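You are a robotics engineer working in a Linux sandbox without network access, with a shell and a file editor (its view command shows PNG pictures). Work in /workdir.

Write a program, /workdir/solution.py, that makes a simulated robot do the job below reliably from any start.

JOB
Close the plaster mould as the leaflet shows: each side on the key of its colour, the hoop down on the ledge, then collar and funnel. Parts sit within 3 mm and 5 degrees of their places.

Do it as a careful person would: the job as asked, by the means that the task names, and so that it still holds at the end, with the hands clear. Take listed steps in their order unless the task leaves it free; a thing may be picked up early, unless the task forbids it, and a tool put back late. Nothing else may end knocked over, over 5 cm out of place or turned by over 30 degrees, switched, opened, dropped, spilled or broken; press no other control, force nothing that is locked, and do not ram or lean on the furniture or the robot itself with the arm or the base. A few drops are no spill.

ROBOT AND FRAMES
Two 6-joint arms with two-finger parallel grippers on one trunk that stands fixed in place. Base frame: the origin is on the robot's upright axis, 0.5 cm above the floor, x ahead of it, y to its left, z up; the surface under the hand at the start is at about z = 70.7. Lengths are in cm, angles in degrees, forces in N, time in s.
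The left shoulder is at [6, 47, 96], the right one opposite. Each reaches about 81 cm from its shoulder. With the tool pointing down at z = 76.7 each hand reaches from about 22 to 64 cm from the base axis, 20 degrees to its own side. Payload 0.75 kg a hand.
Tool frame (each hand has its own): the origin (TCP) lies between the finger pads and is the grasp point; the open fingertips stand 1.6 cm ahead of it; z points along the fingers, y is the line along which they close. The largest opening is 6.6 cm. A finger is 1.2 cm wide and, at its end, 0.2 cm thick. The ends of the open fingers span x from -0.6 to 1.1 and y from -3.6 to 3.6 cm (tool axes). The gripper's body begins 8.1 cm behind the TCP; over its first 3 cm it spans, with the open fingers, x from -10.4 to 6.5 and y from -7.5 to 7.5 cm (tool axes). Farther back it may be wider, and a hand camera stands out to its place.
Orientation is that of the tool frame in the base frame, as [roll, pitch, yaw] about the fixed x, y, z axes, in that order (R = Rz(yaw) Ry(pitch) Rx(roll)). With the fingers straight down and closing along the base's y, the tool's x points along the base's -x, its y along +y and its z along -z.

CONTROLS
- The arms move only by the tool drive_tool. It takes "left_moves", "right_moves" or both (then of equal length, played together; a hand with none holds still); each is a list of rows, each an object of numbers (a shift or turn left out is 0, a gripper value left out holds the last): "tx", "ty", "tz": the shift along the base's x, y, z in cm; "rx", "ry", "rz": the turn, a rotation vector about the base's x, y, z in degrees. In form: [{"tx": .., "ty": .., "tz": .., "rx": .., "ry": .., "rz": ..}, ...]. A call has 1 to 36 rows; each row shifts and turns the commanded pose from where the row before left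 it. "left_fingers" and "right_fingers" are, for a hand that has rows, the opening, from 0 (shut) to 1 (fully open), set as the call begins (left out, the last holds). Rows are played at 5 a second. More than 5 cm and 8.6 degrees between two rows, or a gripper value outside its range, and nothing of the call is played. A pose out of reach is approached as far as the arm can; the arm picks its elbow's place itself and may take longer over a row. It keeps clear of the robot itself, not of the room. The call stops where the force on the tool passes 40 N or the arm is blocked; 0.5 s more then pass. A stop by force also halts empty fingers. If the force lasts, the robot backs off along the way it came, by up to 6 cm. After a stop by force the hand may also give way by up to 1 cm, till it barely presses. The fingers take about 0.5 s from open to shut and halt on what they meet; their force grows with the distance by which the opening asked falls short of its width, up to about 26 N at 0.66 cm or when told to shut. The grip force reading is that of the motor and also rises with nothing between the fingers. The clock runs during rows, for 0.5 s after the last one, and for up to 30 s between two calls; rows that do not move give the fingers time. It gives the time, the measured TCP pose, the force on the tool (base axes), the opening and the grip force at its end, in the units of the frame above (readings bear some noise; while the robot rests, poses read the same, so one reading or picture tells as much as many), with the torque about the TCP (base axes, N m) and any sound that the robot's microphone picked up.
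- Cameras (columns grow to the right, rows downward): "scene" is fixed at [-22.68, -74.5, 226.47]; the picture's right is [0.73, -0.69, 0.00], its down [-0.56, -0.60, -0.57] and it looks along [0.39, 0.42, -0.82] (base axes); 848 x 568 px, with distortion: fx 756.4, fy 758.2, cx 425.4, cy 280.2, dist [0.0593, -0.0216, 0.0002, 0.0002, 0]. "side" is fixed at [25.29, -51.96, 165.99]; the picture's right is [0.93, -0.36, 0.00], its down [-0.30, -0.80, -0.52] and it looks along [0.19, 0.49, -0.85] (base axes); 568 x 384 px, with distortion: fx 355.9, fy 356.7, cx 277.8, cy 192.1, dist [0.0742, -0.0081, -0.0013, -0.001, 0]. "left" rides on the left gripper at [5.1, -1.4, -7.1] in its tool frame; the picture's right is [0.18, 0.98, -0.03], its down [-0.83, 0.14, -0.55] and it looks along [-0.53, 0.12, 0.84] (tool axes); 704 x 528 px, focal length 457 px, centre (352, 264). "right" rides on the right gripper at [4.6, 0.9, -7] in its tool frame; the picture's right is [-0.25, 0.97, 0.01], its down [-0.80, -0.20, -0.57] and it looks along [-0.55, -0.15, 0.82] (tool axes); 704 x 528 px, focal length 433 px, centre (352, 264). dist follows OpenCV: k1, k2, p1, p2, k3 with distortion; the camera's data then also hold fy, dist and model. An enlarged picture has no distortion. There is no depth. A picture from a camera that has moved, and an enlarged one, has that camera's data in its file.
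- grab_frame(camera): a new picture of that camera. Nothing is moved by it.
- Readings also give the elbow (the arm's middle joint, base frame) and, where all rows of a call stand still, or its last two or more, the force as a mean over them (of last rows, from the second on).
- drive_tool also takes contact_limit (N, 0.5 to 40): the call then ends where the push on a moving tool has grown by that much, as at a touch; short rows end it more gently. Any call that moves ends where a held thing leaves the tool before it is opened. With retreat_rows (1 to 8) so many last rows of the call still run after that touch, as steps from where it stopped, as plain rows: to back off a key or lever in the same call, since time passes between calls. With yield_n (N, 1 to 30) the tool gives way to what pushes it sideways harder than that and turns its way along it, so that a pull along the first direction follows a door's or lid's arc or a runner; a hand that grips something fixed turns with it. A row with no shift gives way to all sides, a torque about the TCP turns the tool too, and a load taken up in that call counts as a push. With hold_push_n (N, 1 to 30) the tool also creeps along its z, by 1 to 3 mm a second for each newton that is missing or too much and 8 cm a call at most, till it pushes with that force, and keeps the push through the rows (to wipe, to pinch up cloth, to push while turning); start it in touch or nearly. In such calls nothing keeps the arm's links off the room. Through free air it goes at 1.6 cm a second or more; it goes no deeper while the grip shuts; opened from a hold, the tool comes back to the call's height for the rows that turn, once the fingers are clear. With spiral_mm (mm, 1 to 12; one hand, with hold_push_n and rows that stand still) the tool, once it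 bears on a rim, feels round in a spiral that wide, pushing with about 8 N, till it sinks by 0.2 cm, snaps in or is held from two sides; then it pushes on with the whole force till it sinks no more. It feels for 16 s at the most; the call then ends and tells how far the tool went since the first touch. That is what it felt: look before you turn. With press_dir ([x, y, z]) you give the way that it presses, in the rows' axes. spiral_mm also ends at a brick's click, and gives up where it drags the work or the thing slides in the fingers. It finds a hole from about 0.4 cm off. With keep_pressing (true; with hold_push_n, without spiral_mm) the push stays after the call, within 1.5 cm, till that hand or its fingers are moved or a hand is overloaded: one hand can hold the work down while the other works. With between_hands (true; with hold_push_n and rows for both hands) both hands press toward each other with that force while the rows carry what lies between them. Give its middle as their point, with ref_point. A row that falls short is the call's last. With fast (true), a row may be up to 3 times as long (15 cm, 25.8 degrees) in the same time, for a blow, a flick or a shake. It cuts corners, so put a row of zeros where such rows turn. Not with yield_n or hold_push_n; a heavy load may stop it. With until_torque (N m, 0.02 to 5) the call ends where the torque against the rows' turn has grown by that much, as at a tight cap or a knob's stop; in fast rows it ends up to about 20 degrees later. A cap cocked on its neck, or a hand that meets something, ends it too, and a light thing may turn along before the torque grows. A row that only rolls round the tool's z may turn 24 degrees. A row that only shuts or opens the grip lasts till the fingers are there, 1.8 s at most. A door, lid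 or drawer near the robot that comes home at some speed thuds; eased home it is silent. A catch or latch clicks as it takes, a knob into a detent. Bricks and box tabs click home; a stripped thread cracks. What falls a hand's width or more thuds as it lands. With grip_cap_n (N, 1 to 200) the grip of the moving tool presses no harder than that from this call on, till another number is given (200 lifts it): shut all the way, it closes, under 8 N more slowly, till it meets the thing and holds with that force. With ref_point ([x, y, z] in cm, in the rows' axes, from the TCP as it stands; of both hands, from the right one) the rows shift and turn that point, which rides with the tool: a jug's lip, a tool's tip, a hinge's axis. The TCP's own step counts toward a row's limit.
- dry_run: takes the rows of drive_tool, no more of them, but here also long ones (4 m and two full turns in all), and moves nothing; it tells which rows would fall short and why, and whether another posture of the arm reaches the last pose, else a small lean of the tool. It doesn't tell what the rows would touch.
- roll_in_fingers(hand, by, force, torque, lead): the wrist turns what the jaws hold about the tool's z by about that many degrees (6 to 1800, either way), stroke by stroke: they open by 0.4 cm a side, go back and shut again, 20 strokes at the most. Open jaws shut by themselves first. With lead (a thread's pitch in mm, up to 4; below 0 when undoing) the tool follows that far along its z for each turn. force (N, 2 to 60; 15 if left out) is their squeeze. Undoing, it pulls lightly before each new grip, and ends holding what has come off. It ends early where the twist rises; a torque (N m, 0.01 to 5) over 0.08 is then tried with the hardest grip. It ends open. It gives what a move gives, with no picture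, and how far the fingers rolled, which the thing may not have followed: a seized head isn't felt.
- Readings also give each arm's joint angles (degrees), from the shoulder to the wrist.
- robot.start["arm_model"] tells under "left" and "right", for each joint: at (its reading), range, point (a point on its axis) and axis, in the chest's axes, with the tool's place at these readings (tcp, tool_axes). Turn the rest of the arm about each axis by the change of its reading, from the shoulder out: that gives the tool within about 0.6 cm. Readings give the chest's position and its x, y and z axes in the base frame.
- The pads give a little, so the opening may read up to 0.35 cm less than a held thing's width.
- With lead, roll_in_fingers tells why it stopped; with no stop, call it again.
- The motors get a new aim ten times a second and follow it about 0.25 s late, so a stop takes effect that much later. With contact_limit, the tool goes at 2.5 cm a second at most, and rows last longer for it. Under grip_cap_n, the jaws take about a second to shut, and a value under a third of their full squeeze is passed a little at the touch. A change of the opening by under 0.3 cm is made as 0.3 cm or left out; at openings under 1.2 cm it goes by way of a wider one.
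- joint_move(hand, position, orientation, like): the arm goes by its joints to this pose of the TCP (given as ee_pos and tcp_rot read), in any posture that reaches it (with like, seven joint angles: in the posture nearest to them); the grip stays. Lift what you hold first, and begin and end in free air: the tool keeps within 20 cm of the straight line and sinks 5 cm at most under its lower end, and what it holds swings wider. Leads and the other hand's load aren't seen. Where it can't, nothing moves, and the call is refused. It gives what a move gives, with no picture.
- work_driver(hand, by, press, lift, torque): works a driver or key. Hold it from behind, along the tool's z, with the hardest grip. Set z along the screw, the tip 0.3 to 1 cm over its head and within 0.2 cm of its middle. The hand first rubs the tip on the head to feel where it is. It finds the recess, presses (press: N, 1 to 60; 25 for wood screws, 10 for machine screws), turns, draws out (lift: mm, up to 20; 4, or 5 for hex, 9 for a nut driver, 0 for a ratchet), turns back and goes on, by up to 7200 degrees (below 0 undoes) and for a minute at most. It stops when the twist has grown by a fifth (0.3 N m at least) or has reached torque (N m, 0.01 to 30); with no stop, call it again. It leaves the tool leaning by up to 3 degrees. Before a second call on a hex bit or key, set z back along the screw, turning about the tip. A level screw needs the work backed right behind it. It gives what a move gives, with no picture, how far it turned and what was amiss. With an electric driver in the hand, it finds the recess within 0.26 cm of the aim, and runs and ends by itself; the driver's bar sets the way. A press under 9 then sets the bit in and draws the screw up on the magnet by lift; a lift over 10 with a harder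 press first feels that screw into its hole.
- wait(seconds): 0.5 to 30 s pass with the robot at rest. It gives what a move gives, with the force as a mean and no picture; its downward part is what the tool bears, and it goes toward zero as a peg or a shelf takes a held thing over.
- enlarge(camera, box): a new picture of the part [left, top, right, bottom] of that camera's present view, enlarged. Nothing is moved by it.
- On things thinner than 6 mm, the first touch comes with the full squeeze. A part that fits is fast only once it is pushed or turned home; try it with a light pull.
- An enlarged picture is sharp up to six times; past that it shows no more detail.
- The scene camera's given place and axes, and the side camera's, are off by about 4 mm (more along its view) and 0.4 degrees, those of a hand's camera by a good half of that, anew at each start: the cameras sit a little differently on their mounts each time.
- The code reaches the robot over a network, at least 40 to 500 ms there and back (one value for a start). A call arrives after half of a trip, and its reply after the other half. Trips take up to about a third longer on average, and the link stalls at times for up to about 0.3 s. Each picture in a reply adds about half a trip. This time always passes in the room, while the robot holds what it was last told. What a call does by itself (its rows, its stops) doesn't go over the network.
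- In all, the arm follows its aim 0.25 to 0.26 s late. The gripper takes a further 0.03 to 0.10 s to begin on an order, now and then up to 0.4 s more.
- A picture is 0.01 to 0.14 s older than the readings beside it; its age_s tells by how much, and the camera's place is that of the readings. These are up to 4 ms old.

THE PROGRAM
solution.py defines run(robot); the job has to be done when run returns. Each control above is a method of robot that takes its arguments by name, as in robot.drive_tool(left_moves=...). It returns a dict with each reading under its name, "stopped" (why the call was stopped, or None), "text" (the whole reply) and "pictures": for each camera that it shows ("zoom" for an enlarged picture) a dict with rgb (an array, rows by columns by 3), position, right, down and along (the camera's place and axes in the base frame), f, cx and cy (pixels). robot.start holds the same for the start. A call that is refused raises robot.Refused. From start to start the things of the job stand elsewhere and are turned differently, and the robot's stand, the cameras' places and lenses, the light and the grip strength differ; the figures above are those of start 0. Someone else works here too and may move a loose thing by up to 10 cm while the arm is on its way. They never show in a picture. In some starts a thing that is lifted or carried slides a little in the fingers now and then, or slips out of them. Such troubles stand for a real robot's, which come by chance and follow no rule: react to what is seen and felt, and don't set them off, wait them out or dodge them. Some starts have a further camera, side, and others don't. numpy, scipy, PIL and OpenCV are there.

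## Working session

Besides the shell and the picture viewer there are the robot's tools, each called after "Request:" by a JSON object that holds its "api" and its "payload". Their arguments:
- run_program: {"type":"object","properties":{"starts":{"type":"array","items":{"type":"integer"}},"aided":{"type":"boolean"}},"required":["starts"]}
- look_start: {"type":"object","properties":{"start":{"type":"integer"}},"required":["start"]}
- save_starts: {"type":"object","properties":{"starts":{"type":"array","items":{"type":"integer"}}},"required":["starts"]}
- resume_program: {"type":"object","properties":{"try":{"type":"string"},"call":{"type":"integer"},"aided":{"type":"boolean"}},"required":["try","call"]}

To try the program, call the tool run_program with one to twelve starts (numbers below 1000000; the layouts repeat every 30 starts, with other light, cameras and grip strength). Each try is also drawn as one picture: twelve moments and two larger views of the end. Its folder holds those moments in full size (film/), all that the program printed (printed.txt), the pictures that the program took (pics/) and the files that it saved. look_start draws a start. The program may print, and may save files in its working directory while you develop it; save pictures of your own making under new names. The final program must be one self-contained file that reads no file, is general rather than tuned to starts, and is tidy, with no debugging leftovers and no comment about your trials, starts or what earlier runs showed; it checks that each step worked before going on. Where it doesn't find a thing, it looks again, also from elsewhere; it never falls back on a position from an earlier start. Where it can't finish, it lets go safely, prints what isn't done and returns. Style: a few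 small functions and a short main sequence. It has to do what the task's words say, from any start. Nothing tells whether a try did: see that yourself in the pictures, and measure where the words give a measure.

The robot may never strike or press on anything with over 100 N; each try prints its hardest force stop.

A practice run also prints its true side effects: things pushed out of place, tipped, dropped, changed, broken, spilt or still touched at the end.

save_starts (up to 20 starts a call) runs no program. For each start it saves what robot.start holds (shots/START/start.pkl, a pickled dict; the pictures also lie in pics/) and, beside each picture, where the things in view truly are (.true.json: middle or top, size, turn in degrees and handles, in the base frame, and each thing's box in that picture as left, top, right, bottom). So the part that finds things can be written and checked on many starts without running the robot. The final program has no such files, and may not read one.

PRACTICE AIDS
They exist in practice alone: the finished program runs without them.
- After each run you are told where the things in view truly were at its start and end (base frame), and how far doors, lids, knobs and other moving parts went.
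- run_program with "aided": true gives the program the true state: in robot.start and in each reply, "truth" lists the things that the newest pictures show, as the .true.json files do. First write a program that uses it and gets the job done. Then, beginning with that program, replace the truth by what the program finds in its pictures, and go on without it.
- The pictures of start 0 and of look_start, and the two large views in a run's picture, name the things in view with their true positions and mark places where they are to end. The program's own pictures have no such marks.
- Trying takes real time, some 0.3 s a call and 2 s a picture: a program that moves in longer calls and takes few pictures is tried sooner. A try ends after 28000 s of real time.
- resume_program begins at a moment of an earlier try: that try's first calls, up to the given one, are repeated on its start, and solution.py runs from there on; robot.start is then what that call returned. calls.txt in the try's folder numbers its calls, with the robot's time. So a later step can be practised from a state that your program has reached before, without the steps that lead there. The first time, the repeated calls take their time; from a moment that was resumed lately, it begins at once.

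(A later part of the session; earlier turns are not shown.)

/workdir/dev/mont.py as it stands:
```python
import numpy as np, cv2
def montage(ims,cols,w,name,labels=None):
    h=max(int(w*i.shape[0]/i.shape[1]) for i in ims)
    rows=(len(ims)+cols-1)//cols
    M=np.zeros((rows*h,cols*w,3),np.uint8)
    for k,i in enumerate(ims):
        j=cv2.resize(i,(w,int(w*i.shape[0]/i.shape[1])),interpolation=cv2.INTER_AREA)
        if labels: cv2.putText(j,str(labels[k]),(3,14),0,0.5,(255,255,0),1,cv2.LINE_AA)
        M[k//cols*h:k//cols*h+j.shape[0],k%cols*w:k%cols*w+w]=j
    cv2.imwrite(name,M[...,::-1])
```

Request:
{"api": "run_program", "payload": {"starts": [301,329,300,302,303,305,306,309]}}

```text
start 301: the program ran to its end; ended at 504 s after 368 calls; force stops 0; side effects: none; picture: runs/026_start301/film.png
truly, at the start (base frame, cm): red-striped mould side middle [42.3, -16.5, 76.4], turned -177.0 degrees; blue-striped mould side middle [60.0, 9.5, 76.4], turned -79.0 degrees; green-striped mould side middle [34.5, 12.6, 73.0], turned 17.0 degrees; black-striped mould side middle [59.3, -22.7, 76.4], turned -86.0 degrees; mould hoop middle [59.0, 27.6, 73.0], turned -117.0 degrees; mould collar middle [62.0, -37.5, 73.4], turned 77.0 degrees; slip funnel middle [46.1, -31.4, 75.0], turned -99.0 degrees; mould foot middle [54.5, -5.7, 73.8], turned -89.0 degrees; grey project board middle [54.5, -5.7, 71.5], turned -89.0 degrees; leaflet middle [79.7, -15.6, 84.2], turned -87.0 degrees; middle desk unit top drawer middle [49.3, -5.3, 60.0], slid to 0.0 (shut 0.0, open 31.3)
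truly, at the end (base frame, cm): red-striped mould side middle [57.7, -8.8, 79.1], turned -43.0 degrees; blue-striped mould side middle [57.6, -2.5, 79.1], turned 46.0 degrees; green-striped mould side middle [51.3, -2.6, 79.1], turned 135.0 degrees; black-striped mould side middle [51.4, -9.0, 79.1], turned -133.0 degrees; mould hoop middle [54.5, -5.8, 79.3], turned -179.0 degrees; mould collar middle [54.5, -5.6, 84.2], turned 93.0 degrees; slip funnel middle [54.5, -5.6, 87.1], turned -117.0 degrees; mould foot middle [54.5, -5.7, 73.8], turned -89.0 degrees; grey project board middle [54.5, -5.7, 71.5], turned -89.0 degrees
truly, parts that move: middle desk unit top drawer slides from 0 (shut) to 313 (open) mm: 0 at the start, 0 to 0 on the way, 0 at the end; middle desk unit second drawer slides from 0 (shut) to 313 (open) mm: 0 at the start, 0 to 0 on the way, 0 at the end; middle desk unit third drawer slides from 0 (shut) to 313 (open) mm: 0 at the start, 0 to 0 on the way, 0 at the end; middle desk unit fourth drawer slides from 0 (shut) to 313 (open) mm: 48.3 at the start, 48.3 to 48.3 on the way, 48.3 at the end; left desk unit top drawer slides from 0 (shut) to 313 (open) mm: 0 at the start, 0 to 0 on the way, 0 at the end; left desk unit second drawer slides from 0 (shut) to 313 (open) mm: 0 at the start, 0 to 0 on the way, 0 at the end; left desk unit third drawer slides from 0 (shut) to 313 (open) mm: 0 at the start, 0 to 0 on the way, 0 at the end
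The mould is closed.

start 329: the program ran to its end; ended at 600 s after 457 calls; force stops 0; side effects: none; picture: runs/026_start329/film.png
truly, at the start (base frame, cm): red-striped mould side middle [56.6, 14.9, 77.2], turned 33.0 degrees; blue-striped mould side middle [47.2, -25.3, 77.2], turned -144.0 degrees; green-striped mould side middle [43.8, 10.0, 77.2], turned 61.0 degrees; black-striped mould side middle [37.1, -10.9, 73.9], turned 157.0 degrees; mould hoop middle [56.8, 30.2, 74.1], turned -140.0 degrees; mould collar middle [60.8, -39.4, 74.5], turned 60.0 degrees; slip funnel middle [47.0, -36.3, 76.0], turned 150.0 degrees; mould foot middle [55.7, -3.9, 74.8], turned -89.0 degrees; grey project board middle [55.7, -3.9, 72.7], turned -89.0 degrees; middle desk unit top drawer middle [50.5, -3.5, 61.2], slid to 0.0 (shut 0.0, open 31.3)
truly, at the end (base frame, cm): red-striped mould side middle [58.6, -6.7, 79.7], turned -44.0 degrees; blue-striped mould side middle [58.5, -1.0, 79.7], turned 45.0 degrees; green-striped mould side middle [52.8, -1.0, 79.7], turned 135.0 degrees; black-striped mould side middle [52.9, -6.9, 79.7], turned -134.0 degrees; mould hoop middle [55.7, -4.0, 79.8], turned -179.0 degrees; mould collar middle [55.7, -3.9, 84.3], turned 108.0 degrees; slip funnel middle [55.7, -3.9, 87.1], turned -167.0 degrees; mould foot middle [55.7, -3.9, 74.8], turned -89.0 degrees; grey project board middle [55.7, -3.9, 72.7], turned -89.0 degrees
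truly, parts that move: middle desk unit top drawer slides from 0 (shut) to 313 (open) mm: 0 at the start, 0 to 0 on the way, 0 at the end; middle desk unit second drawer slides from 0 (shut) to 313 (open) mm: 0 at the start, 0 to 0 on the way, 0 at the end; middle desk unit third drawer slides from 0 (shut) to 313 (open) mm: 45.7 at the start, 45.7 to 45.7 on the way, 45.7 at the end; middle desk unit fourth drawer slides from 0 (shut) to 313 (open) mm: 0 at the start, 0 to 0 on the way, 0 at the end; left desk unit top drawer slides from 0 (shut) to 313 (open) mm: 0 at the start, 0 to 0 on the way, 0 at the end; left desk unit second drawer slides from 0 (shut) to 313 (open) mm: 0 at the start, 0 to 0 on the way, 0 at the end; left desk unit third drawer slides from 0 (shut) to 313 (open) mm: 0 at the start, 0 to 0 on the way, 0 at the end
Setback: the right arm didn't get there: stopped in row 5 (right hand): the held thing left the tool; the commanded pose is now the measured one
Setback: the left arm didn't get there: stopped in row 6 (left hand): the held thing left the tool; the commanded pose is now the measured one
The mould is closed.

start 300: the program ran to its end; ended at 495 s after 333 calls; force stops 0; side effects: none; picture: runs/026_start300/film.png
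truly, at the start (base frame, cm): red-striped mould side middle [56.6, -14.1, 75.8], turned 78.0 degrees; blue-striped mould side middle [58.5, 18.4, 75.8], turned -84.0 degrees; green-striped mould side middle [42.0, 15.0, 75.8], turned -174.0 degrees; black-striped mould side middle [40.7, -21.6, 75.8], turned -125.0 degrees; mould hoop middle [49.4, 34.4, 72.6], turned 62.0 degrees; mould collar middle [59.1, -34.7, 73.0], turned 176.0 degrees; slip funnel middle [44.7, -36.4, 74.5], turned 60.0 degrees; mould foot middle [53.5, 1.7, 73.4], turned -91.0 degrees; grey project board middle [53.5, 1.7, 71.2], turned -91.0 degrees; middle desk unit top drawer middle [43.5, 2.5, 59.7], slid to 4.86 (shut 0.0, open 31.3)
truly, at the end (base frame, cm): red-striped mould side middle [56.4, -1.3, 78.2], turned -47.0 degrees; blue-striped mould side middle [56.5, 4.5, 78.2], turned 44.0 degrees; green-striped mould side middle [50.8, 4.6, 78.2], turned 134.0 degrees; black-striped mould side middle [50.5, -1.1, 78.2], turned -137.0 degrees; mould hoop middle [53.6, 1.7, 78.4], turned 178.0 degrees; mould collar middle [53.5, 1.7, 82.8], turned 163.0 degrees; slip funnel middle [53.4, 1.7, 85.5], turned -44.0 degrees; mould foot middle [53.5, 1.7, 73.4], turned -92.0 degrees; grey project board middle [53.5, 1.7, 71.2], turned -91.0 degrees
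truly, parts that move: middle desk unit top drawer slides from 0 (shut) to 313 (open) mm: 48.6 at the start, 48.6 to 48.6 on the way, 48.6 at the end; middle desk unit second drawer slides from 0 (shut) to 313 (open) mm: 0 at the start, 0 to 0 on the way, 0 at the end; middle desk unit third drawer slides from 0 (shut) to 313 (open) mm: 0 at the start, 0 to 0 on the way, 0 at the end; middle desk unit fourth drawer slides from 0 (shut) to 313 (open) mm: 0 at the start, 0 to 0 on the way, 0 at the end; left desk unit top drawer slides from 0 (shut) to 313 (open) mm: 0 at the start, 0 to 0 on the way, 0 at the end; left desk unit second drawer slides from 0 (shut) to 313 (open) mm: 0 at the start, 0 to 0 on the way, 0 at the end
The mould is closed.

start 302: the program ran to its end; ended at 683 s after 387 calls; force stops 0; side effects: none; picture: runs/026_start302/film.png
truly, at the start (base frame, cm): red-striped mould side middle [48.2, -14.3, 76.2], turned -168.0 degrees; blue-striped mould side middle [47.4, 8.4, 75.9], turned -90.0 degrees; green-striped mould side middle [48.2, 17.5, 75.9], turned 73.0 degrees; black-striped mould side middle [56.6, -16.6, 76.2], turned 177.0 degrees; mould hoop middle [62.1, 36.6, 73.1], turned -79.0 degrees; mould collar middle [63.7, -28.7, 73.5], turned -39.0 degrees; slip funnel middle [46.0, -29.2, 74.9], turned -10.0 degrees; mould foot middle [60.8, 3.7, 73.8], turned -97.0 degrees; grey project board middle [60.8, 3.7, 71.7], turned -97.0 degrees
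truly, at the end (base frame, cm): red-striped mould side middle [63.4, 0.6, 78.6], turned -51.0 degrees; blue-striped mould side middle [64.0, 6.2, 78.6], turned 39.0 degrees; green-striped mould side middle [58.4, 6.8, 78.6], turned 128.0 degrees; black-striped mould side middle [57.7, 1.2, 78.6], turned -141.0 degrees; mould hoop middle [60.9, 3.7, 78.8], turned -6.0 degrees; mould collar middle [60.9, 3.7, 83.2], turned 34.0 degrees; slip funnel middle [61.0, 3.7, 85.9], turned -45.0 degrees; mould foot middle [60.9, 3.7, 73.8], turned -97.0 degrees; grey project board middle [60.8, 3.7, 71.7], turned -97.0 degrees
truly, parts that move: middle desk unit top drawer slides from 0 (shut) to 313 (open) mm: 0 at the start, 0 to 0 on the way, 0 at the end; middle desk unit second drawer slides from 0 (shut) to 313 (open) mm: 0 at the start, 0 to 0 on the way, 0 at the end; middle desk unit third drawer slides from 0 (shut) to 313 (open) mm: 51.2 at the start, 51.2 to 51.2 on the way, 51.2 at the end; left desk unit second drawer slides from 0 (shut) to 313 (open) mm: 31 at the start, 31 to 31 on the way, 31 at the end
The mould is closed.

start 303: the program ran to its end; ended at 441 s after 326 calls; force stops 0; side effects: none; picture: runs/026_start303/film.png
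truly, at the start (base frame, cm): red-striped mould side middle [47.5, -6.0, 77.2], turned 87.0 degrees; blue-striped mould side middle [65.9, 23.2, 77.2], turned -6.0 degrees; green-striped mould side middle [57.3, -10.3, 77.2], turned -101.0 degrees; black-striped mould side middle [53.3, 17.1, 77.2], turned -40.0 degrees; mould hoop middle [51.7, 33.2, 73.8], turned -31.0 degrees; mould collar middle [62.3, -27.2, 74.3], turned 168.0 degrees; slip funnel middle [45.6, -18.8, 75.8], turned -16.0 degrees; mould foot middle [58.6, 5.8, 74.6], turned -93.0 degrees; grey project board middle [58.6, 5.8, 72.4], turned -93.0 degrees; middle desk unit top drawer middle [53.5, 6.6, 60.9], slid to 0.0 (shut 0.0, open 31.3)
truly, at the end (base frame, cm): red-striped mould side middle [61.6, 2.7, 79.9], turned -47.0 degrees; blue-striped mould side middle [61.9, 8.8, 79.9], turned 42.0 degrees; green-striped mould side middle [55.7, 9.1, 79.9], turned 132.0 degrees; black-striped mould side middle [55.5, 2.9, 79.9], turned -137.0 degrees; mould hoop middle [58.6, 5.8, 80.0], turned 177.0 degrees; mould collar middle [58.6, 5.9, 84.9], turned 158.0 degrees; slip funnel middle [58.6, 5.9, 87.8], turned 10.0 degrees; mould foot middle [58.6, 5.8, 74.6], turned -93.0 degrees; grey project board middle [58.6, 5.8, 72.4], turned -93.0 degrees
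truly, parts that move: middle desk unit top drawer slides from 0 (shut) to 313 (open) mm: 0 at the start, 0 to 0 on the way, 0 at the end; middle desk unit second drawer slides from 0 (shut) to 313 (open) mm: 0 at the start, 0 to 0 on the way, 0 at the end; middle desk unit third drawer slides from 0 (shut) to 313 (open) mm: 0 at the start, 0 to 0 on the way, 0 at the end; middle desk unit fourth drawer slides from 0 (shut) to 313 (open) mm: 0 at the start, 0 to 0 on the way, 0 at the end
The mould is closed.

start 305: the program ran to its end; ended at 481 s after 316 calls; force stops 0; side effects: none; picture: runs/026_start305/film.png
truly, at the start (base frame, cm): red-striped mould side middle [43.4, 13.9, 75.7], turned 6.0 degrees; blue-striped mould side middle [35.1, -2.1, 72.3], turned -172.0 degrees; green-striped mould side middle [45.9, -20.1, 75.7], turned 52.0 degrees; black-striped mould side middle [62.5, -16.3, 75.7], turned 90.0 degrees; mould hoop middle [50.7, 34.5, 72.3], turned 163.0 degrees; mould collar middle [62.4, -35.2, 72.8], turned 151.0 degrees; slip funnel middle [46.1, -35.3, 74.4], turned -79.0 degrees; mould foot middle [53.9, 0.7, 73.2], turned -83.0 degrees; grey project board middle [53.9, 0.7, 70.9], turned -83.0 degrees
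truly, at the end (base frame, cm): red-striped mould side middle [57.3, -2.1, 78.4], turned -41.0 degrees; blue-striped mould side middle [56.7, 4.1, 78.4], turned 51.0 degrees; green-striped mould side middle [50.6, 3.4, 78.4], turned 141.0 degrees; black-striped mould side middle [51.1, -2.7, 78.4], turned -129.0 degrees; mould hoop middle [53.9, 0.6, 78.5], turned -174.0 degrees; mould collar middle [53.9, 0.8, 83.3], turned 149.0 degrees; slip funnel middle [53.9, 0.9, 86.2], turned 7.0 degrees; mould foot middle [53.9, 0.7, 73.2], turned -83.0 degrees; grey project board middle [53.9, 0.7, 70.9], turned -83.0 degrees
truly, parts that move: middle desk unit top drawer slides from 0 (shut) to 313 (open) mm: 0 at the start, 0 to 0 on the way, 0 at the end; middle desk unit second drawer slides from 0 (shut) to 313 (open) mm: 0 at the start, 0 to 0 on the way, 0 at the end; middle desk unit third drawer slides from 0 (shut) to 313 (open) mm: 48.9 at the start, 48.9 to 48.9 on the way, 48.9 at the end; left desk unit top drawer slides from 0 (shut) to 313 (open) mm: 29.7 at the start, 29.7 to 29.7 on the way, 29.7 at the end; left desk unit second drawer slides from 0 (shut) to 313 (open) mm: 46.3 at the start, 46.3 to 46.3 on the way, 46.3 at the end
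The mould is closed.

start 306: the program ran to its end; ended at 453 s after 352 calls; force stops 0; side effects: none; picture: runs/026_start306/film.png
truly, at the start (base frame, cm): red-striped mould side middle [43.5, -11.3, 76.0], turned 146.0 degrees; blue-striped mould side middle [58.6, -13.8, 76.0], turned -31.0 degrees; green-striped mould side middle [41.5, 4.0, 75.8], turned -72.0 degrees; black-striped mould side middle [60.0, 13.7, 76.0], turned -139.0 degrees; mould hoop middle [58.5, 28.7, 72.8], turned -51.0 degrees; mould collar middle [58.8, -25.7, 73.2], turned -102.0 degrees; slip funnel middle [45.0, -31.1, 74.7], turned -52.0 degrees; mould foot middle [55.8, 1.3, 73.6], turned -94.0 degrees; grey project board middle [55.8, 1.3, 71.4], turned -94.0 degrees
truly, at the end (base frame, cm): red-striped mould side middle [58.7, -1.9, 78.6], turned -48.0 degrees; blue-striped mould side middle [59.1, 4.0, 78.6], turned 42.0 degrees; green-striped mould side middle [53.1, 4.3, 78.6], turned 131.0 degrees; black-striped mould side middle [52.7, -1.6, 78.6], turned -138.0 degrees; mould hoop middle [55.9, 1.3, 78.7], turned 176.0 degrees; mould collar middle [55.9, 1.2, 83.4], turned -15.0 degrees; slip funnel middle [55.8, 1.3, 86.1], turned -149.0 degrees; mould foot middle [55.8, 1.2, 73.6], turned -93.0 degrees; grey project board middle [55.8, 1.3, 71.4], turned -94.0 degrees
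truly, parts that move: middle desk unit top drawer slides from 0 (shut) to 313 (open) mm: 0 at the start, 0 to 0 on the way, 0 at the end; middle desk unit second drawer slides from 0 (shut) to 313 (open) mm: 0 at the start, 0 to 0 on the way, 0 at the end; middle desk unit third drawer slides from 0 (shut) to 313 (open) mm: 0 at the start, 0 to 0 on the way, 0 at the end; middle desk unit fourth drawer slides from 0 (shut) to 313 (open) mm: 0 at the start, 0 to 0 on the way, 0 at the end
The mould is closed.

start 309: the program ran to its end; ended at 412 s after 283 calls; force stops 0; side effects: none; picture: runs/026_start309/film.png
truly, at the start (base frame, cm): red-striped mould side middle [42.4, -23.5, 75.9], turned 98.0 degrees; blue-striped mould side middle [38.9, 9.2, 75.9], turned -157.0 degrees; green-striped mould side middle [52.7, 19.0, 75.9], turned -86.0 degrees; black-striped mould side middle [42.5, -11.2, 75.9], turned 174.0 degrees; mould hoop middle [40.7, 33.6, 72.5], turned 28.0 degrees; mould collar middle [61.8, -28.7, 73.0], turned 130.0 degrees; slip funnel middle [43.7, -32.5, 74.5], turned 71.0 degrees; mould foot middle [51.5, 2.4, 73.3], turned -84.0 degrees; grey project board middle [51.5, 2.4, 71.1], turned -84.0 degrees; middle desk unit top drawer middle [46.3, 2.4, 59.6], slid to 0.0 (shut 0.0, open 31.3); leaflet middle [77.8, 3.8, 83.8], turned -85.0 degrees; middle desk unit second drawer middle [46.0, 2.4, 52.8], slid to 0.0 (shut 0.0, open 31.3)
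truly, at the end (base frame, cm): red-striped mould side middle [54.9, -0.4, 78.5], turned -40.0 degrees; blue-striped mould side middle [54.3, 5.7, 78.5], turned 51.0 degrees; green-striped mould side middle [48.2, 5.2, 78.5], turned 140.0 degrees; black-striped mould side middle [48.7, -1.0, 78.5], turned -129.0 degrees; mould hoop middle [51.6, 2.4, 78.6], turned 6.0 degrees; mould collar middle [51.5, 2.5, 83.4], turned 130.0 degrees; slip funnel middle [51.6, 2.4, 86.3], turned -58.0 degrees; mould foot middle [51.5, 2.4, 73.3], turned -84.0 degrees; grey project board middle [51.5, 2.4, 71.1], turned -84.0 degrees
truly, parts that move: middle desk unit top drawer slides from 0 (shut) to 313 (open) mm: 0 at the start, 0 to 0 on the way, 0 at the end; middle desk unit second drawer slides from 0 (shut) to 313 (open) mm: 0 at the start, 0 to 0 on the way, 0 at the end; middle desk unit third drawer slides from 0 (shut) to 313 (open) mm: 0 at the start, 0 to 0 on the way, 0 at the end; left desk unit top drawer slides from 0 (shut) to 313 (open) mm: 0 at the start, 0 to 0 on the way, 0 at the end; left desk unit second drawer slides from 0 (shut) to 313 (open) mm: 0 at the start, 0 to 0 on the way, 0 at the end
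The mould is closed.
```

View /workdir/runs/026_start329/film.png

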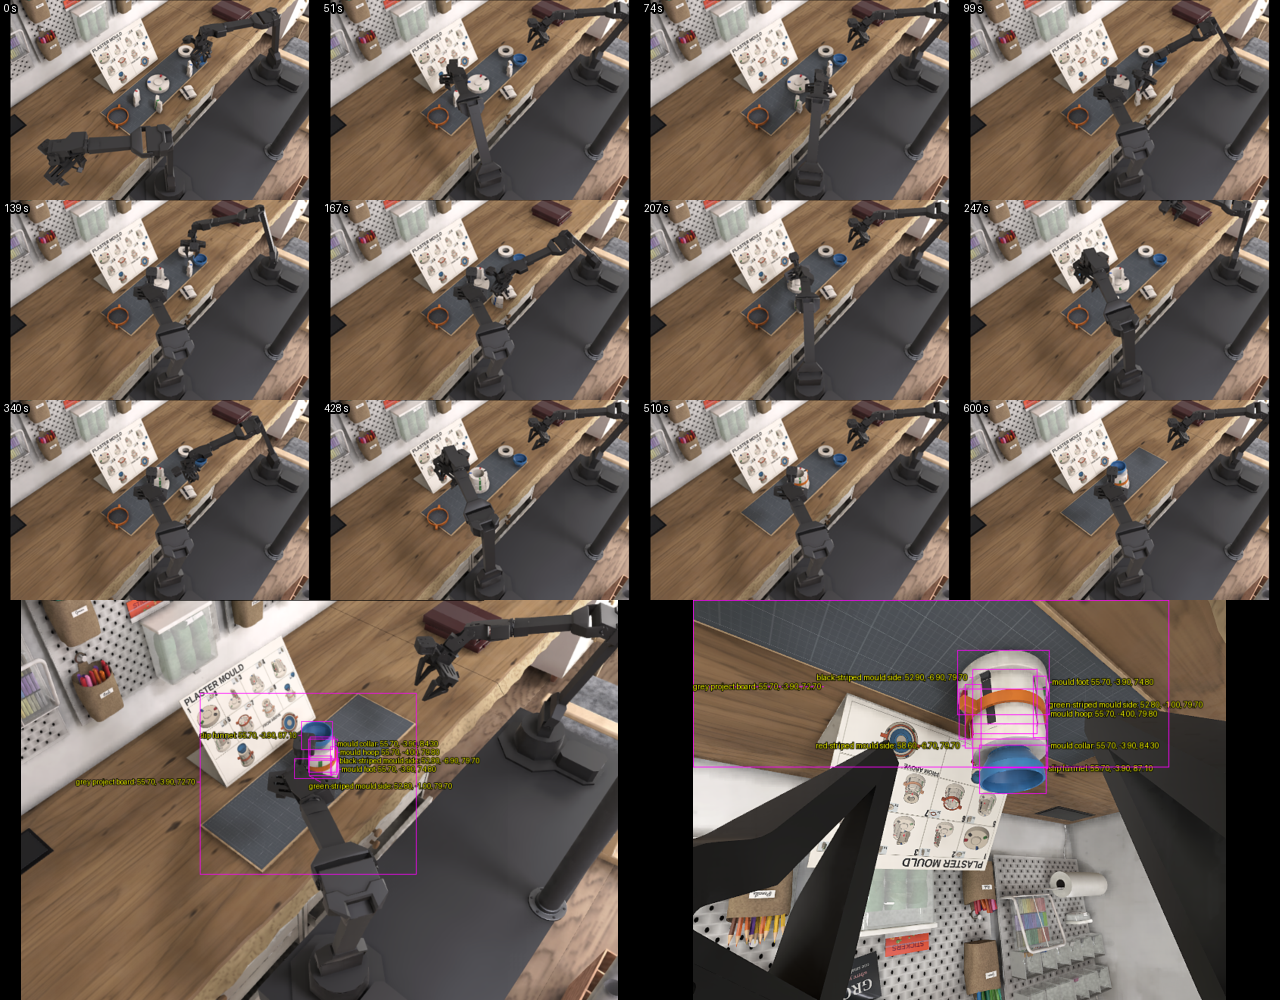

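Request:
{"api": "run_program", "payload": {"starts": [304,307,308,310,311,312,313,314]}}

```text
start 304: the program ran to its end; ended at 541 s after 380 calls; force stops 0; side effects: none; picture: runs/027_start304/film.png
truly, at the start (base frame, cm): red-striped mould side middle [38.3, -18.2, 76.0], turned -36.0 degrees; blue-striped mould side middle [37.6, -33.3, 76.0], turned 93.0 degrees; green-striped mould side middle [42.8, 11.9, 76.0], turned -26.0 degrees; black-striped mould side middle [54.8, 6.8, 76.0], turned 12.0 degrees; mould hoop middle [57.5, 23.7, 72.8], turned -14.0 degrees; mould collar middle [52.6, -38.1, 73.2], turned -4.0 degrees; slip funnel middle [37.1, -48.8, 74.7], turned -32.0 degrees; mould foot middle [50.6, -14.2, 73.6], turned -95.0 degrees; grey project board middle [50.6, -14.2, 71.4], turned -95.0 degrees
truly, at the end (base frame, cm): red-striped mould side middle [53.3, -17.3, 78.5], turned -50.0 degrees; blue-striped mould side middle [53.8, -11.5, 78.5], turned 40.0 degrees; green-striped mould side middle [47.9, -11.0, 78.5], turned 130.0 degrees; black-striped mould side middle [47.4, -16.9, 78.5], turned -140.0 degrees; mould hoop middle [50.7, -14.3, 78.7], turned -3.0 degrees; mould collar middle [50.5, -14.1, 83.3], turned 168.0 degrees; slip funnel middle [50.6, -14.2, 86.1], turned -57.0 degrees; mould foot middle [50.6, -14.2, 73.6], turned -95.0 degrees; grey project board middle [50.6, -14.2, 71.4], turned -95.0 degrees
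truly, parts that move: middle desk unit top drawer slides from 0 (shut) to 313 (open) mm: 0 at the start, 0 to 0 on the way, 0 at the end; middle desk unit second drawer slides from 0 (shut) to 313 (open) mm: 0 at the start, 0 to 0 on the way, 0 at the end; middle desk unit third drawer slides from 0 (shut) to 313 (open) mm: 0 at the start, 0 to 0 on the way, 0 at the end; middle desk unit fourth drawer slides from 0 (shut) to 313 (open) mm: 0 at the start, 0 to 0 on the way, 0 at the end; left desk unit top drawer slides from 0 (shut) to 313 (open) mm: 0 at the start, 0 to 0 on the way, 0 at the end; left desk unit second drawer slides from 0 (shut) to 313 (open) mm: 0 at the start, 0 to 0 on the way, 0 at the end; left desk unit third drawer slides from 0 (shut) to 313 (open) mm: 0 at the start, 0 to 0 on the way, 0 at the end
Setback: the hoop part isn't in the fingers
The mould is closed.

start 307: the program ran to its end; ended at 1785 s after 925 calls; force stops 0; side effects: none; picture: runs/027_start307/film.png
truly, at the start (base frame, cm): red-striped mould side middle [48.4, -10.2, 76.5], turned -90.0 degrees; blue-striped mould side middle [64.4, 8.6, 76.5], turned 80.0 degrees; green-striped mould side middle [35.8, 25.8, 73.3], turned -61.0 degrees; black-striped mould side middle [63.4, 37.9, 76.5], turned -122.0 degrees; mould hoop middle [41.1, 37.2, 73.0], turned 123.0 degrees; mould collar middle [62.0, -6.5, 73.7], turned -75.0 degrees; slip funnel middle [58.7, -23.8, 74.2], turned -70.0 degrees; mould foot middle [57.7, 19.0, 74.0], turned -85.0 degrees; grey project board middle [57.7, 19.0, 71.9], turned -85.0 degrees
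truly, at the end (base frame, cm): red-striped mould side middle [61.1, 16.2, 79.0], turned -41.0 degrees; blue-striped mould side middle [60.6, 22.1, 79.0], turned 51.0 degrees; green-striped mould side middle [54.6, 21.7, 79.0], turned 139.0 degrees; black-striped mould side middle [55.1, 15.8, 79.0], turned -130.0 degrees; mould hoop middle [50.7, 36.6, 73.3], turned -175.0 degrees; mould collar middle [62.0, -6.5, 73.7], turned -75.0 degrees; slip funnel middle [58.7, -23.8, 74.2], turned -70.0 degrees; mould foot middle [57.8, 18.9, 74.0], turned -85.0 degrees; grey project board middle [57.7, 19.0, 71.9], turned -85.0 degrees
truly, parts that move: middle desk unit top drawer slides from 0 (shut) to 313 (open) mm: 0 at the start, 0 to 0 on the way, 0 at the end; middle desk unit second drawer slides from 0 (shut) to 313 (open) mm: 34.6 at the start, 34.6 to 34.6 on the way, 34.6 at the end; middle desk unit third drawer slides from 0 (shut) to 313 (open) mm: 0 at the start, 0 to 0 on the way, 0 at the end; middle desk unit fourth drawer slides from 0 (shut) to 313 (open) mm: 0 at the start, 0 to 0 on the way, 0 at the end; left desk unit top drawer slides from 0 (shut) to 313 (open) mm: 0 at the start, 0 to 0 on the way, 0 at the end
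Setback: the green part isn't where it was expected
Setback: not every part was found
Setback: not every part was found
Setback: not every part was found
Setback: not every part was found
Setback: not every part was found
Setback: not every part was found
Setback: not every part was found
Setback: not every part was found
Setback: not every part was found
Setback: not every part was found
Setback: not every part was found
Setback: not every part was found
Setback: not every part was found
Not seen in place: red, blue, green, black, hoop, collar, funnel

start 308: the program ran to its end; ended at 463 s after 347 calls; force stops 0; side effects: none; picture: runs/027_start308/film.png
truly, at the start (base frame, cm): red-striped mould side middle [41.0, -24.2, 76.5], turned -53.0 degrees; blue-striped mould side middle [56.6, -25.4, 76.5], turned -52.0 degrees; green-striped mould side middle [47.8, 10.4, 76.5], turned 68.0 degrees; black-striped mould side middle [57.4, 7.5, 76.5], turned 153.0 degrees; mould hoop middle [58.1, 27.8, 73.2], turned 91.0 degrees; mould collar middle [62.1, -38.0, 73.6], turned -106.0 degrees; slip funnel middle [41.6, -33.7, 75.2], turned 78.0 degrees; mould foot middle [54.5, -6.7, 74.0], turned -94.0 degrees; grey project board middle [54.5, -6.7, 71.7], turned -94.0 degrees
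truly, at the end (base frame, cm): red-striped mould side middle [57.4, -9.9, 79.1], turned -49.0 degrees; blue-striped mould side middle [57.8, -3.9, 79.1], turned 41.0 degrees; green-striped mould side middle [51.7, -3.5, 79.1], turned 132.0 degrees; black-striped mould side middle [51.4, -9.5, 79.1], turned -140.0 degrees; mould hoop middle [54.6, -6.7, 79.2], turned -4.0 degrees; mould collar middle [54.5, -6.7, 83.9], turned -95.0 degrees; slip funnel middle [54.5, -6.7, 86.8], turned -164.0 degrees; mould foot middle [54.5, -6.7, 74.0], turned -94.0 degrees; grey project board middle [54.5, -6.7, 71.7], turned -94.0 degrees
truly, parts that move: middle desk unit top drawer slides from 0 (shut) to 313 (open) mm: 0 at the start, 0 to 0 on the way, 0 at the end; middle desk unit second drawer slides from 0 (shut) to 313 (open) mm: 0 at the start, 0 to 0 on the way, 0 at the end; middle desk unit third drawer slides from 0 (shut) to 313 (open) mm: 36.9 at the start, 36.9 to 36.9 on the way, 36.9 at the end; middle desk unit fourth drawer slides from 0 (shut) to 313 (open) mm: 0 at the start, 0 to 0 on the way, 0 at the end; left desk unit top drawer slides from 0 (shut) to 313 (open) mm: 44.8 at the start, 44.8 to 44.8 on the way, 44.8 at the end; left desk unit third drawer slides from 0 (shut) to 313 (open) mm: 34.6 at the start, 34.6 to 34.6 on the way, 34.6 at the end
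The mould is closed.

start 310: the program ran to its end; ended at 474 s after 339 calls; force stops 0; side effects: none; picture: runs/027_start310/film.png
truly, at the start (base frame, cm): red-striped mould side middle [50.6, 16.3, 76.8], turned -152.0 degrees; blue-striped mould side middle [52.0, -11.2, 76.8], turned -91.0 degrees; green-striped mould side middle [36.9, -12.6, 76.8], turned 102.0 degrees; black-striped mould side middle [38.1, 14.6, 76.8], turned 153.0 degrees; mould hoop middle [38.3, 33.6, 73.4], turned -14.0 degrees; mould collar middle [50.3, -21.3, 73.9], turned -79.0 degrees; slip funnel middle [47.9, -34.2, 75.5], turned -176.0 degrees; mould foot middle [46.6, 3.2, 74.2], turned -85.0 degrees; grey project board middle [46.6, 3.2, 72.0], turned -85.0 degrees; leaflet middle [71.8, 9.9, 84.7], turned -92.0 degrees
truly, at the end (base frame, cm): red-striped mould side middle [50.0, 0.3, 79.4], turned -40.0 degrees; blue-striped mould side middle [49.5, 6.5, 79.4], turned 50.0 degrees; green-striped mould side middle [43.2, 6.0, 79.4], turned 140.0 degrees; black-striped mould side middle [43.8, -0.2, 79.4], turned -130.0 degrees; mould hoop middle [46.7, 3.1, 79.6], turned -175.0 degrees; mould collar middle [46.7, 3.2, 84.4], turned -4.0 degrees; slip funnel middle [46.7, 3.3, 87.3], turned 166.0 degrees; mould foot middle [46.6, 3.2, 74.2], turned -85.0 degrees; grey project board middle [46.6, 3.2, 72.0], turned -85.0 degrees
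The mould is closed.

start 311: the program ran to its end; ended at 636 s after 450 calls; force stops 0; side effects: none; picture: runs/027_start311/film.png
truly, at the start (base frame, cm): red-striped mould side middle [52.5, -15.6, 76.4], turned -44.0 degrees; blue-striped mould side middle [53.8, 1.9, 76.4], turned 44.0 degrees; green-striped mould side middle [46.4, 32.2, 76.4], turned -12.0 degrees; black-striped mould side middle [61.7, 30.0, 76.4], turned 42.0 degrees; mould hoop middle [65.4, 46.9, 73.3], turned 96.0 degrees; mould collar middle [65.4, -12.6, 73.7], turned 157.0 degrees; slip funnel middle [59.3, -29.0, 74.1], turned -34.0 degrees; mould foot middle [59.4, 13.6, 74.1], turned -86.0 degrees; grey project board middle [59.4, 13.6, 72.0], turned -86.0 degrees
truly, at the end (base frame, cm): red-striped mould side middle [62.5, 10.9, 78.8], turned -41.0 degrees; blue-striped mould side middle [62.0, 16.6, 78.8], turned 49.0 degrees; green-striped mould side middle [56.5, 16.2, 78.8], turned 139.0 degrees; black-striped mould side middle [56.9, 10.6, 78.8], turned -131.0 degrees; mould hoop middle [59.5, 13.6, 79.0], turned 4.0 degrees; mould collar middle [59.4, 13.5, 83.4], turned 163.0 degrees; slip funnel middle [59.4, 13.5, 86.0], turned -26.0 degrees; mould foot middle [59.4, 13.6, 74.1], turned -86.0 degrees; grey project board middle [59.4, 13.6, 72.0], turned -86.0 degrees
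truly, parts that move: middle desk unit top drawer slides from 0 (shut) to 313 (open) mm: 0 at the start, 0 to 0 on the way, 0 at the end; middle desk unit second drawer slides from 0 (shut) to 313 (open) mm: 0 at the start, 0 to 0 on the way, 0 at the end; middle desk unit third drawer slides from 0 (shut) to 313 (open) mm: 0 at the start, 0 to 0 on the way, 0 at the end; middle desk unit fourth drawer slides from 0 (shut) to 313 (open) mm: 56.8 at the start, 56.8 to 56.8 on the way, 56.8 at the end; left desk unit top drawer slides from 0 (shut) to 313 (open) mm: 0 at the start, 0 to 0 on the way, 0 at the end; left desk unit second drawer slides from 0 (shut) to 313 (open) mm: 0 at the start, 0 to 0 on the way, 0 at the end
Setback: the funnel part has moved
The mould is closed.

start 312: the program ran to its end; ended at 522 s after 370 calls; force stops 0; side effects: none; picture: runs/027_start312/film.png
truly, at the start (base frame, cm): red-striped mould side middle [59.3, 27.0, 75.6], turned 134.0 degrees; blue-striped mould side middle [44.5, 27.5, 75.6], turned 139.0 degrees; green-striped mould side middle [49.9, -12.9, 75.6], turned 135.0 degrees; black-striped mould side middle [62.6, -1.8, 75.6], turned 149.0 degrees; mould hoop middle [47.3, 43.8, 72.5], turned 24.0 degrees; mould collar middle [61.4, -14.2, 72.9], turned 94.0 degrees; slip funnel middle [57.3, -29.6, 73.8], turned 149.0 degrees; mould foot middle [54.3, 10.6, 73.2], turned -83.0 degrees; grey project board middle [54.3, 10.6, 71.1], turned -83.0 degrees; middle desk unit top drawer middle [49.1, 10.5, 59.6], slid to 0.0 (shut 0.0, open 31.3)
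truly, at the end (base frame, cm): red-striped mould side middle [57.6, 8.0, 78.1], turned -39.0 degrees; blue-striped mould side middle [56.9, 13.8, 78.1], turned 52.0 degrees; green-striped mould side middle [51.3, 13.2, 78.1], turned 142.0 degrees; black-striped mould side middle [51.9, 7.4, 78.1], turned -129.0 degrees; mould hoop middle [54.5, 10.6, 78.2], turned 7.0 degrees; mould collar middle [54.4, 10.6, 82.7], turned 119.0 degrees; slip funnel middle [54.4, 10.7, 85.4], turned -103.0 degrees; mould foot middle [54.4, 10.7, 73.2], turned -84.0 degrees; grey project board middle [54.3, 10.6, 71.1], turned -83.0 degrees
truly, parts that move: middle desk unit top drawer slides from 0 (shut) to 313 (open) mm: 0 at the start, 0 to 0 on the way, 0 at the end; middle desk unit second drawer slides from 0 (shut) to 313 (open) mm: 0 at the start, 0 to 0 on the way, 0 at the end; middle desk unit third drawer slides from 0 (shut) to 313 (open) mm: 0 at the start, 0 to 0 on the way, 0 at the end; middle desk unit fourth drawer slides from 0 (shut) to 313 (open) mm: 0 at the start, 0 to 0 on the way, 0 at the end; left desk unit top drawer slides from 0 (shut) to 313 (open) mm: 0 at the start, 0 to 0 on the way, 0 at the end; left desk unit second drawer slides from 0 (shut) to 313 (open) mm: 0 at the start, 0 to 0 on the way, 0 at the end; left desk unit third drawer slides from 0 (shut) to 313 (open) mm: 0 at the start, 0 to 0 on the way, 0 at the end
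Setback: the collar part has moved
The mould is closed.

start 313: the program ran to its end; ended at 429 s after 320 calls; force stops 0; side effects: none; picture: runs/027_start313/film.png
truly, at the start (base frame, cm): red-striped mould side middle [36.3, -17.7, 76.8], turned -153.0 degrees; blue-striped mould side middle [47.1, 6.4, 76.8], turned 80.0 degrees; green-striped mould side middle [34.5, -1.6, 76.8], turned -150.0 degrees; black-striped mould side middle [47.5, -19.3, 76.8], turned -151.0 degrees; mould hoop middle [50.5, 26.5, 73.6], turned 4.0 degrees; mould collar middle [49.1, -29.6, 74.0], turned 127.0 degrees; slip funnel middle [34.7, -30.2, 75.5], turned -121.0 degrees; mould foot middle [45.8, -4.3, 74.4], turned -95.0 degrees; grey project board middle [45.8, -4.3, 72.3], turned -95.0 degrees; leaflet middle [70.1, -4.7, 85.0], turned -96.0 degrees; middle desk unit top drawer middle [40.7, -3.3, 60.8], slid to 0.0 (shut 0.0, open 31.3)
truly, at the end (base frame, cm): red-striped mould side middle [48.4, -7.5, 79.2], turned -50.0 degrees; blue-striped mould side middle [48.9, -1.7, 79.2], turned 40.0 degrees; green-striped mould side middle [43.3, -1.2, 79.2], turned 130.0 degrees; black-striped mould side middle [42.8, -6.8, 79.2], turned -140.0 degrees; mould hoop middle [45.7, -4.3, 79.3], turned -5.0 degrees; mould collar middle [45.9, -4.2, 83.8], turned 126.0 degrees; slip funnel middle [45.9, -4.3, 86.4], turned 51.0 degrees; mould foot middle [45.8, -4.3, 74.4], turned -95.0 degrees; grey project board middle [45.8, -4.3, 72.3], turned -95.0 degrees
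truly, parts that move: middle desk unit top drawer slides from 0 (shut) to 313 (open) mm: 0 at the start, 0 to 0 on the way, 0 at the end; middle desk unit second drawer slides from 0 (shut) to 313 (open) mm: 0 at the start, 0 to 0 on the way, 0 at the end; middle desk unit third drawer slides from 0 (shut) to 313 (open) mm: 0 at the start, 0 to 0 on the way, 0 at the end; middle desk unit fourth drawer slides from 0 (shut) to 313 (open) mm: 30 at the start, 30 to 30 on the way, 30 at the end
Setback: the hoop part has moved
The mould is closed.

start 314: the program ran to its end; ended at 490 s after 363 calls; force stops 0; side effects: none; picture: runs/027_start314/film.png
truly, at the start (base frame, cm): red-striped mould side middle [43.2, -11.5, 76.2], turned 127.0 degrees; blue-striped mould side middle [32.8, 8.3, 72.8], turned 136.0 degrees; green-striped mould side middle [42.9, 17.3, 76.2], turned 5.0 degrees; black-striped mould side middle [59.0, -14.6, 76.2], turned 152.0 degrees; mould hoop middle [52.2, 30.6, 72.9], turned -62.0 degrees; mould collar middle [57.2, -29.9, 73.4], turned 121.0 degrees; slip funnel middle [44.9, -27.5, 74.9], turned -23.0 degrees; mould foot middle [50.2, 1.7, 73.7], turned -89.0 degrees; grey project board middle [50.2, 1.7, 71.5], turned -89.0 degrees; leaflet middle [75.2, -10.3, 84.3], turned -95.0 degrees
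truly, at the end (base frame, cm): red-striped mould side middle [53.2, -1.3, 78.7], turned -44.0 degrees; blue-striped mould side middle [53.1, 4.6, 78.7], turned 46.0 degrees; green-striped mould side middle [47.2, 4.6, 78.7], turned 135.0 degrees; black-striped mould side middle [47.3, -1.4, 78.7], turned -135.0 degrees; mould hoop middle [50.2, 1.6, 78.8], turned -180.0 degrees; mould collar middle [50.3, 1.6, 83.4], turned 78.0 degrees; slip funnel middle [50.4, 1.7, 86.2], turned -48.0 degrees; mould foot middle [50.2, 1.7, 73.7], turned -89.0 degrees; grey project board middle [50.2, 1.7, 71.5], turned -89.0 degrees
Setback: the fingers didn't close on the blue part
The mould is closed.
```

```bash
cd /workdir && ls runs/027_start307 && ls runs/027_start307/pics | wc -l && cat dev/wrap.py && cat dev/see.py && cat dev/t_survey.py && cat dev/ed.py
```

```text
calls.txt
film
film.png
pics
printed.txt
solution.py
818
import sys,time,pickle,traceback,os
from dbg import *
from mont import montage
class Spy:
    def __init__(s,robot):
        s.r=robot; s.start=robot.start; s.Refused=robot.Refused; s.truth={}; s.t=0; s.n=0; s.pics=0; s.eat(robot.start); s.last=robot.start
    def eat(s,r):
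        s.truth.update({t['name']:t for t in r.get('truth') or [] if 'size' in t}); s.t=r.get('time',s.t)
        if 'left_ee_pos' in r: s.last=r
    def __getattr__(s,k):
        def f(**a):
            s.n+=1; r=getattr(s.r,k)(**a); s.eat(r); s.pics+=k=='enlarge'
            if r.get('stopped'): log('STOPPED',k,r['stopped'])
            for l in r['text'].split('\n'):
                if any(w in l.lower() for w in('sound','heard','thud','short','slip')): log('TEXT',l[:200])
            return r
        return f
spy=None; F=None; T0=0; last_views=[]; count=0
def log(*a):
    print(f'[{spy.n} {spy.t:.0f}s]',*a,file=F,flush=True)
def hook(owner,name,before=None,after=None,always=False):
    f=getattr(owner,name); f=getattr(f,'orig',f)
    def g(*a,**k):
        if before: before(*a,**k)
        try: r=f(*a,**k)
        except Setback as e:
            if always: after(None,*a,**k)
            if not getattr(e,'told',0): e.told=1; log('SETBACK',name,e)
            raise
        if after: after(r,*a,**k)
        return r
    g.orig=f; setattr(owner,name,g)
def fmt(o): return '(%.2f %.2f %.2f|%.1f %.1f %.1f)'%tuple(o/spread(1,1))
def snap(w,views,tag):
    if not views: return
    os.makedirs('dbg',exist_ok=True)
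    montage([overlay(w,v) for v in views],len(views) if len(views)<5 else 4,600,f'dbg/{spy.n:03d}_{tag}.jpg',[f'{spy.n} {tag} {v.camera}' for v in views])
def pack(views): return [(v.camera,cv2.imencode('.jpg',v.picture['rgb'],[1,97])[1],{a:b for a,b in v.picture.items() if a!='rgb'},v.postures,v.white) for v in views]
def keep(r,w,views): last_views[:]=r; state['all']=views
state={}
def pre_look(rig,name,*a,**k):
    w=rig.world; state['T']=w.pose_of(name); state['w']=pickle.dumps(w)
def post_look(r,rig,name,*a,**k):
    w=rig.world; snap(w,last_views,name)
    pickle.dump((state['w'],name,a,k,pack(state['all']),spy.truth),open(f'dbg/{spy.n:03d}.pkl','wb'))
    if name not in w.anchors or 'foot' not in w.anchors: return
    o=offset_from(w,name,nearest_seat(w,name))
    log(' look',name,''.join(v.camera[:2] for v in last_views),'%.2f/%.1f'%rate(w,last_views,name),'chg',fmt(offset_from(w,name,state['T'])),*(('seat',fmt(o)) if norm(o[:2])<4 else ()),errors(w,spy.truth,[name]) if spy.truth else '')
def desc(g):
    G=g.pose; t=at(G,np.array([.36,0,1.6])); return 'L%.0f C%.0f b%.0f z%.1f w%.2f cam%s'%(np.degrees(np.arccos(np.clip(-G[2,2],-1,1))),np.degrees(np.arcsin(min(1,abs(G[2,1])))),np.degrees(np.arctan2(t[1],t[0])),t[2],g.width,'+' if G[2,0]>0 else '-')
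def run(robot):
    global spy,F
    spy=Spy(robot); F=open('log.txt','w'); t0=time.time(); c0=time.process_time()
    hook(M,'usable',after=keep); hook(M,'close_mould'); hook(M,'withdraw'); hook(M,'look',pre_look,post_look,True)
    hook(View,'__init__',after=lambda r,s,c,p,po,wh:s.__dict__.update(picture=p,white=wh))
    hook(Rig,'__init__',after=lambda r,s,*a:state.update(rig=s))
    hook(M,'survey',after=lambda r,rig,*a:(log('survey',errors(rig.world,spy.truth) if spy.truth else sorted(rig.world.anchors)),snap(rig.world,last_views,'survey')),always=True)
    hook(Planner,'plan',before=lambda s,st:pickle.dump((s.world,s.name),open(f'dbg/{spy.n:03d}_plan.pkl','wb')),after=lambda p,s,st:log('PLAN',s.name,p.hand,p.kind,'%.1f'%p.cost,desc(p.grip)))
    hook(Rig,'fingers',after=lambda r,s,h,g:g==0 and log(' grip',s.world.postures[h].gap,spy.last[h+'_gripper_force']))
    hook(Rig,'travel',before=lambda s,h,T:pickle.dump((s.world,h,T),open('dbg/travel.pkl','wb')))
    os.makedirs('dbg',exist_ok=True); hook(M,'recheck',before=lambda w,v:pickle.dump((w,pack(v),spy.truth),open(f'dbg/{spy.n:03d}_survey.pkl','wb')),after=lambda r,w,v:log('recheck missing',[n for n in NAMES if n not in w.anchors]))
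    V=open('moves.txt','w')
    hook(Rig,'follow',after=lambda r,s,h,path,*a,**k:print(spy.n,h[0],(path[-1]/DEG).round(0),'miss',(path[-1]-s.world.postures[h].q)/DEG,(links(h,path[-1])[2]-links(h,s.world.postures[h].q)[2])[:3,3],a,k,spy.last[h+'_ft_force'],file=V,flush=True))
    moves=[]; f0=Rig.follow
    def follow(s,h,path,*a,**k):
        b=(h,s.aim[h],s.world.postures[h].q); f0(s,h,path,*a,**k); moves.append((*b,s.aim[h],s.world.postures[h].q,path,s.world.held_by(h),a,k))
    follow.orig=f0.orig; Rig.follow=follow
    if os.path.exists('/workdir/dev/inject.txt'):
        rng=np.random.default_rng(int(robot.start['left_ee_pos'][0]*100)); todo=set(rng.choice(SIDES,1))|set(rng.choice(ORDER[4:],2,replace=False)); tr=Rig.travel
        def travel(s,h,T):
            n=s.world.held_by(h)
            if n not in todo: return tr(s,h,T)
            todo.remove(n); path=route(s.world,h,reach_for(s.world,h,T[None])[0]); s.follow(h,path[:int(len(path)*rng.uniform(.25,.8))],2.5)
            log('SETBACK INJECT',n,local(s.world.board,s.world.middle(n))); s.fingers(h,6.6); s.fingers(h,0); raise Setback('injected drop '+n)
        travel.orig=tr.orig; Rig.travel=travel
    try: M.run(spy)
    except Exception: s=traceback.format_exc(); log(s); print(s[-400:])
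    w=state['rig'].world; pickle.dump(moves,open('moves.pkl','wb'))
    if 'foot' in w.anchors: log('END',*[n+fmt(offset_from(w,n,nearest_seat(w,n))) for n in ORDER if n in w.anchors])
    F.close(); t=open('log.txt').read()
    print(f'calls {spy.n} pics {spy.pics} real {time.time()-t0:.0f} cpu {time.process_time()-c0:.0f} setbacks',t.count('SETBACK'))
import sys,glob,cv2,numpy as np
d=sorted(glob.glob(f'/workdir/runs/*{sys.argv[1]}'))[-1]
ims=[cv2.imread(f) for n in sys.argv[2:] for f in glob.glob(f'{d}/dbg/{int(n):03d}_*.jpg')]
W=max(i.shape[1] for i in ims); M=np.vstack([np.pad(i,((0,0),(0,W-i.shape[1]),(0,0))) for i in ims])
k=min(1,1500/W); cv2.imwrite('/workdir/v/a.jpg',cv2.resize(M,None,fx=k,fy=k,interpolation=cv2.INTER_AREA))
import sys,pickle; sys.path.insert(0,'dev')
from dbg import *
from mont import montage
w,p,truth=pickle.load(open(f'{rundir(sys.argv[1])}/dbg/{int(sys.argv[2]):03d}_survey.pkl','rb')); views=unpack(p)
trace('candidates',lambda a,r:f'{a[2]} '+' '.join('%.2f@%s'%(s,w.middle(a[2],T).round(0)) for s,T in r))
if len(sys.argv)>4: trace('likely_places',lambda a,r:f'{a[2]} {np.array(r).reshape(-1,3)[:,:2].round(0).tolist()}'); trace('refine',lambda a,r:'%s %.2f@%s'%(a[2],r[0],w.middle(a[2],r[1]).round(0)))
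trace('stripe_shows',lambda a,r:f'{a[2]} {r}'); recheck(w,views); find_parts(w,views,len(sys.argv)>3 and sys.argv[3]=='1'); w.fit(views)
if truth: print(errors(w,truth))
for n in w.anchors: print(n,' '.join('%.2f/%.1f'%rate(w,[v],n) for v in views))
montage([overlay(w,v) for v in views],4,400,'v/a.jpg',[v.camera for v in views])
import glob
def sub(old,new,count=1):
    hits=[f for f in glob.glob('/workdir/src/*.py') if old in open(f).read()]
    n=sum(open(f).read().count(old) for f in hits)
    assert n==count or (count==0 and n),(n,old)
    for f in hits: s=open(f).read(); open(f,'w').write(s.replace(old,new))
def redef(src,name=None):
    """replace a top-level def/class or a method by name"""
    import re
    src=src.strip('\n'); head=re.search(r'^( *)(def|class) (\w+)',src,re.M) if name is None else None
    pat=re.compile(r'^(%s)(def|class) %s\b'%(head.group(1) if head else ' *',name or head.group(3)),re.M)
    hits=[(f,m) for f in glob.glob('/workdir/src/*.py') for m in pat.finditer(open(f).read())]
    assert len(hits)==1,(len(hits),src[:60])
    f,m=hits[0]; s=open(f).read(); e=re.compile(r'\n\n+(?= {0,%d}\S)|\n*\Z'%len(m.group(1))).search(s,m.end())
    open(f,'w').write(s[:m.start()]+src+s[e.start():] if src else s[:m.start()]+s[e.end():])
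```

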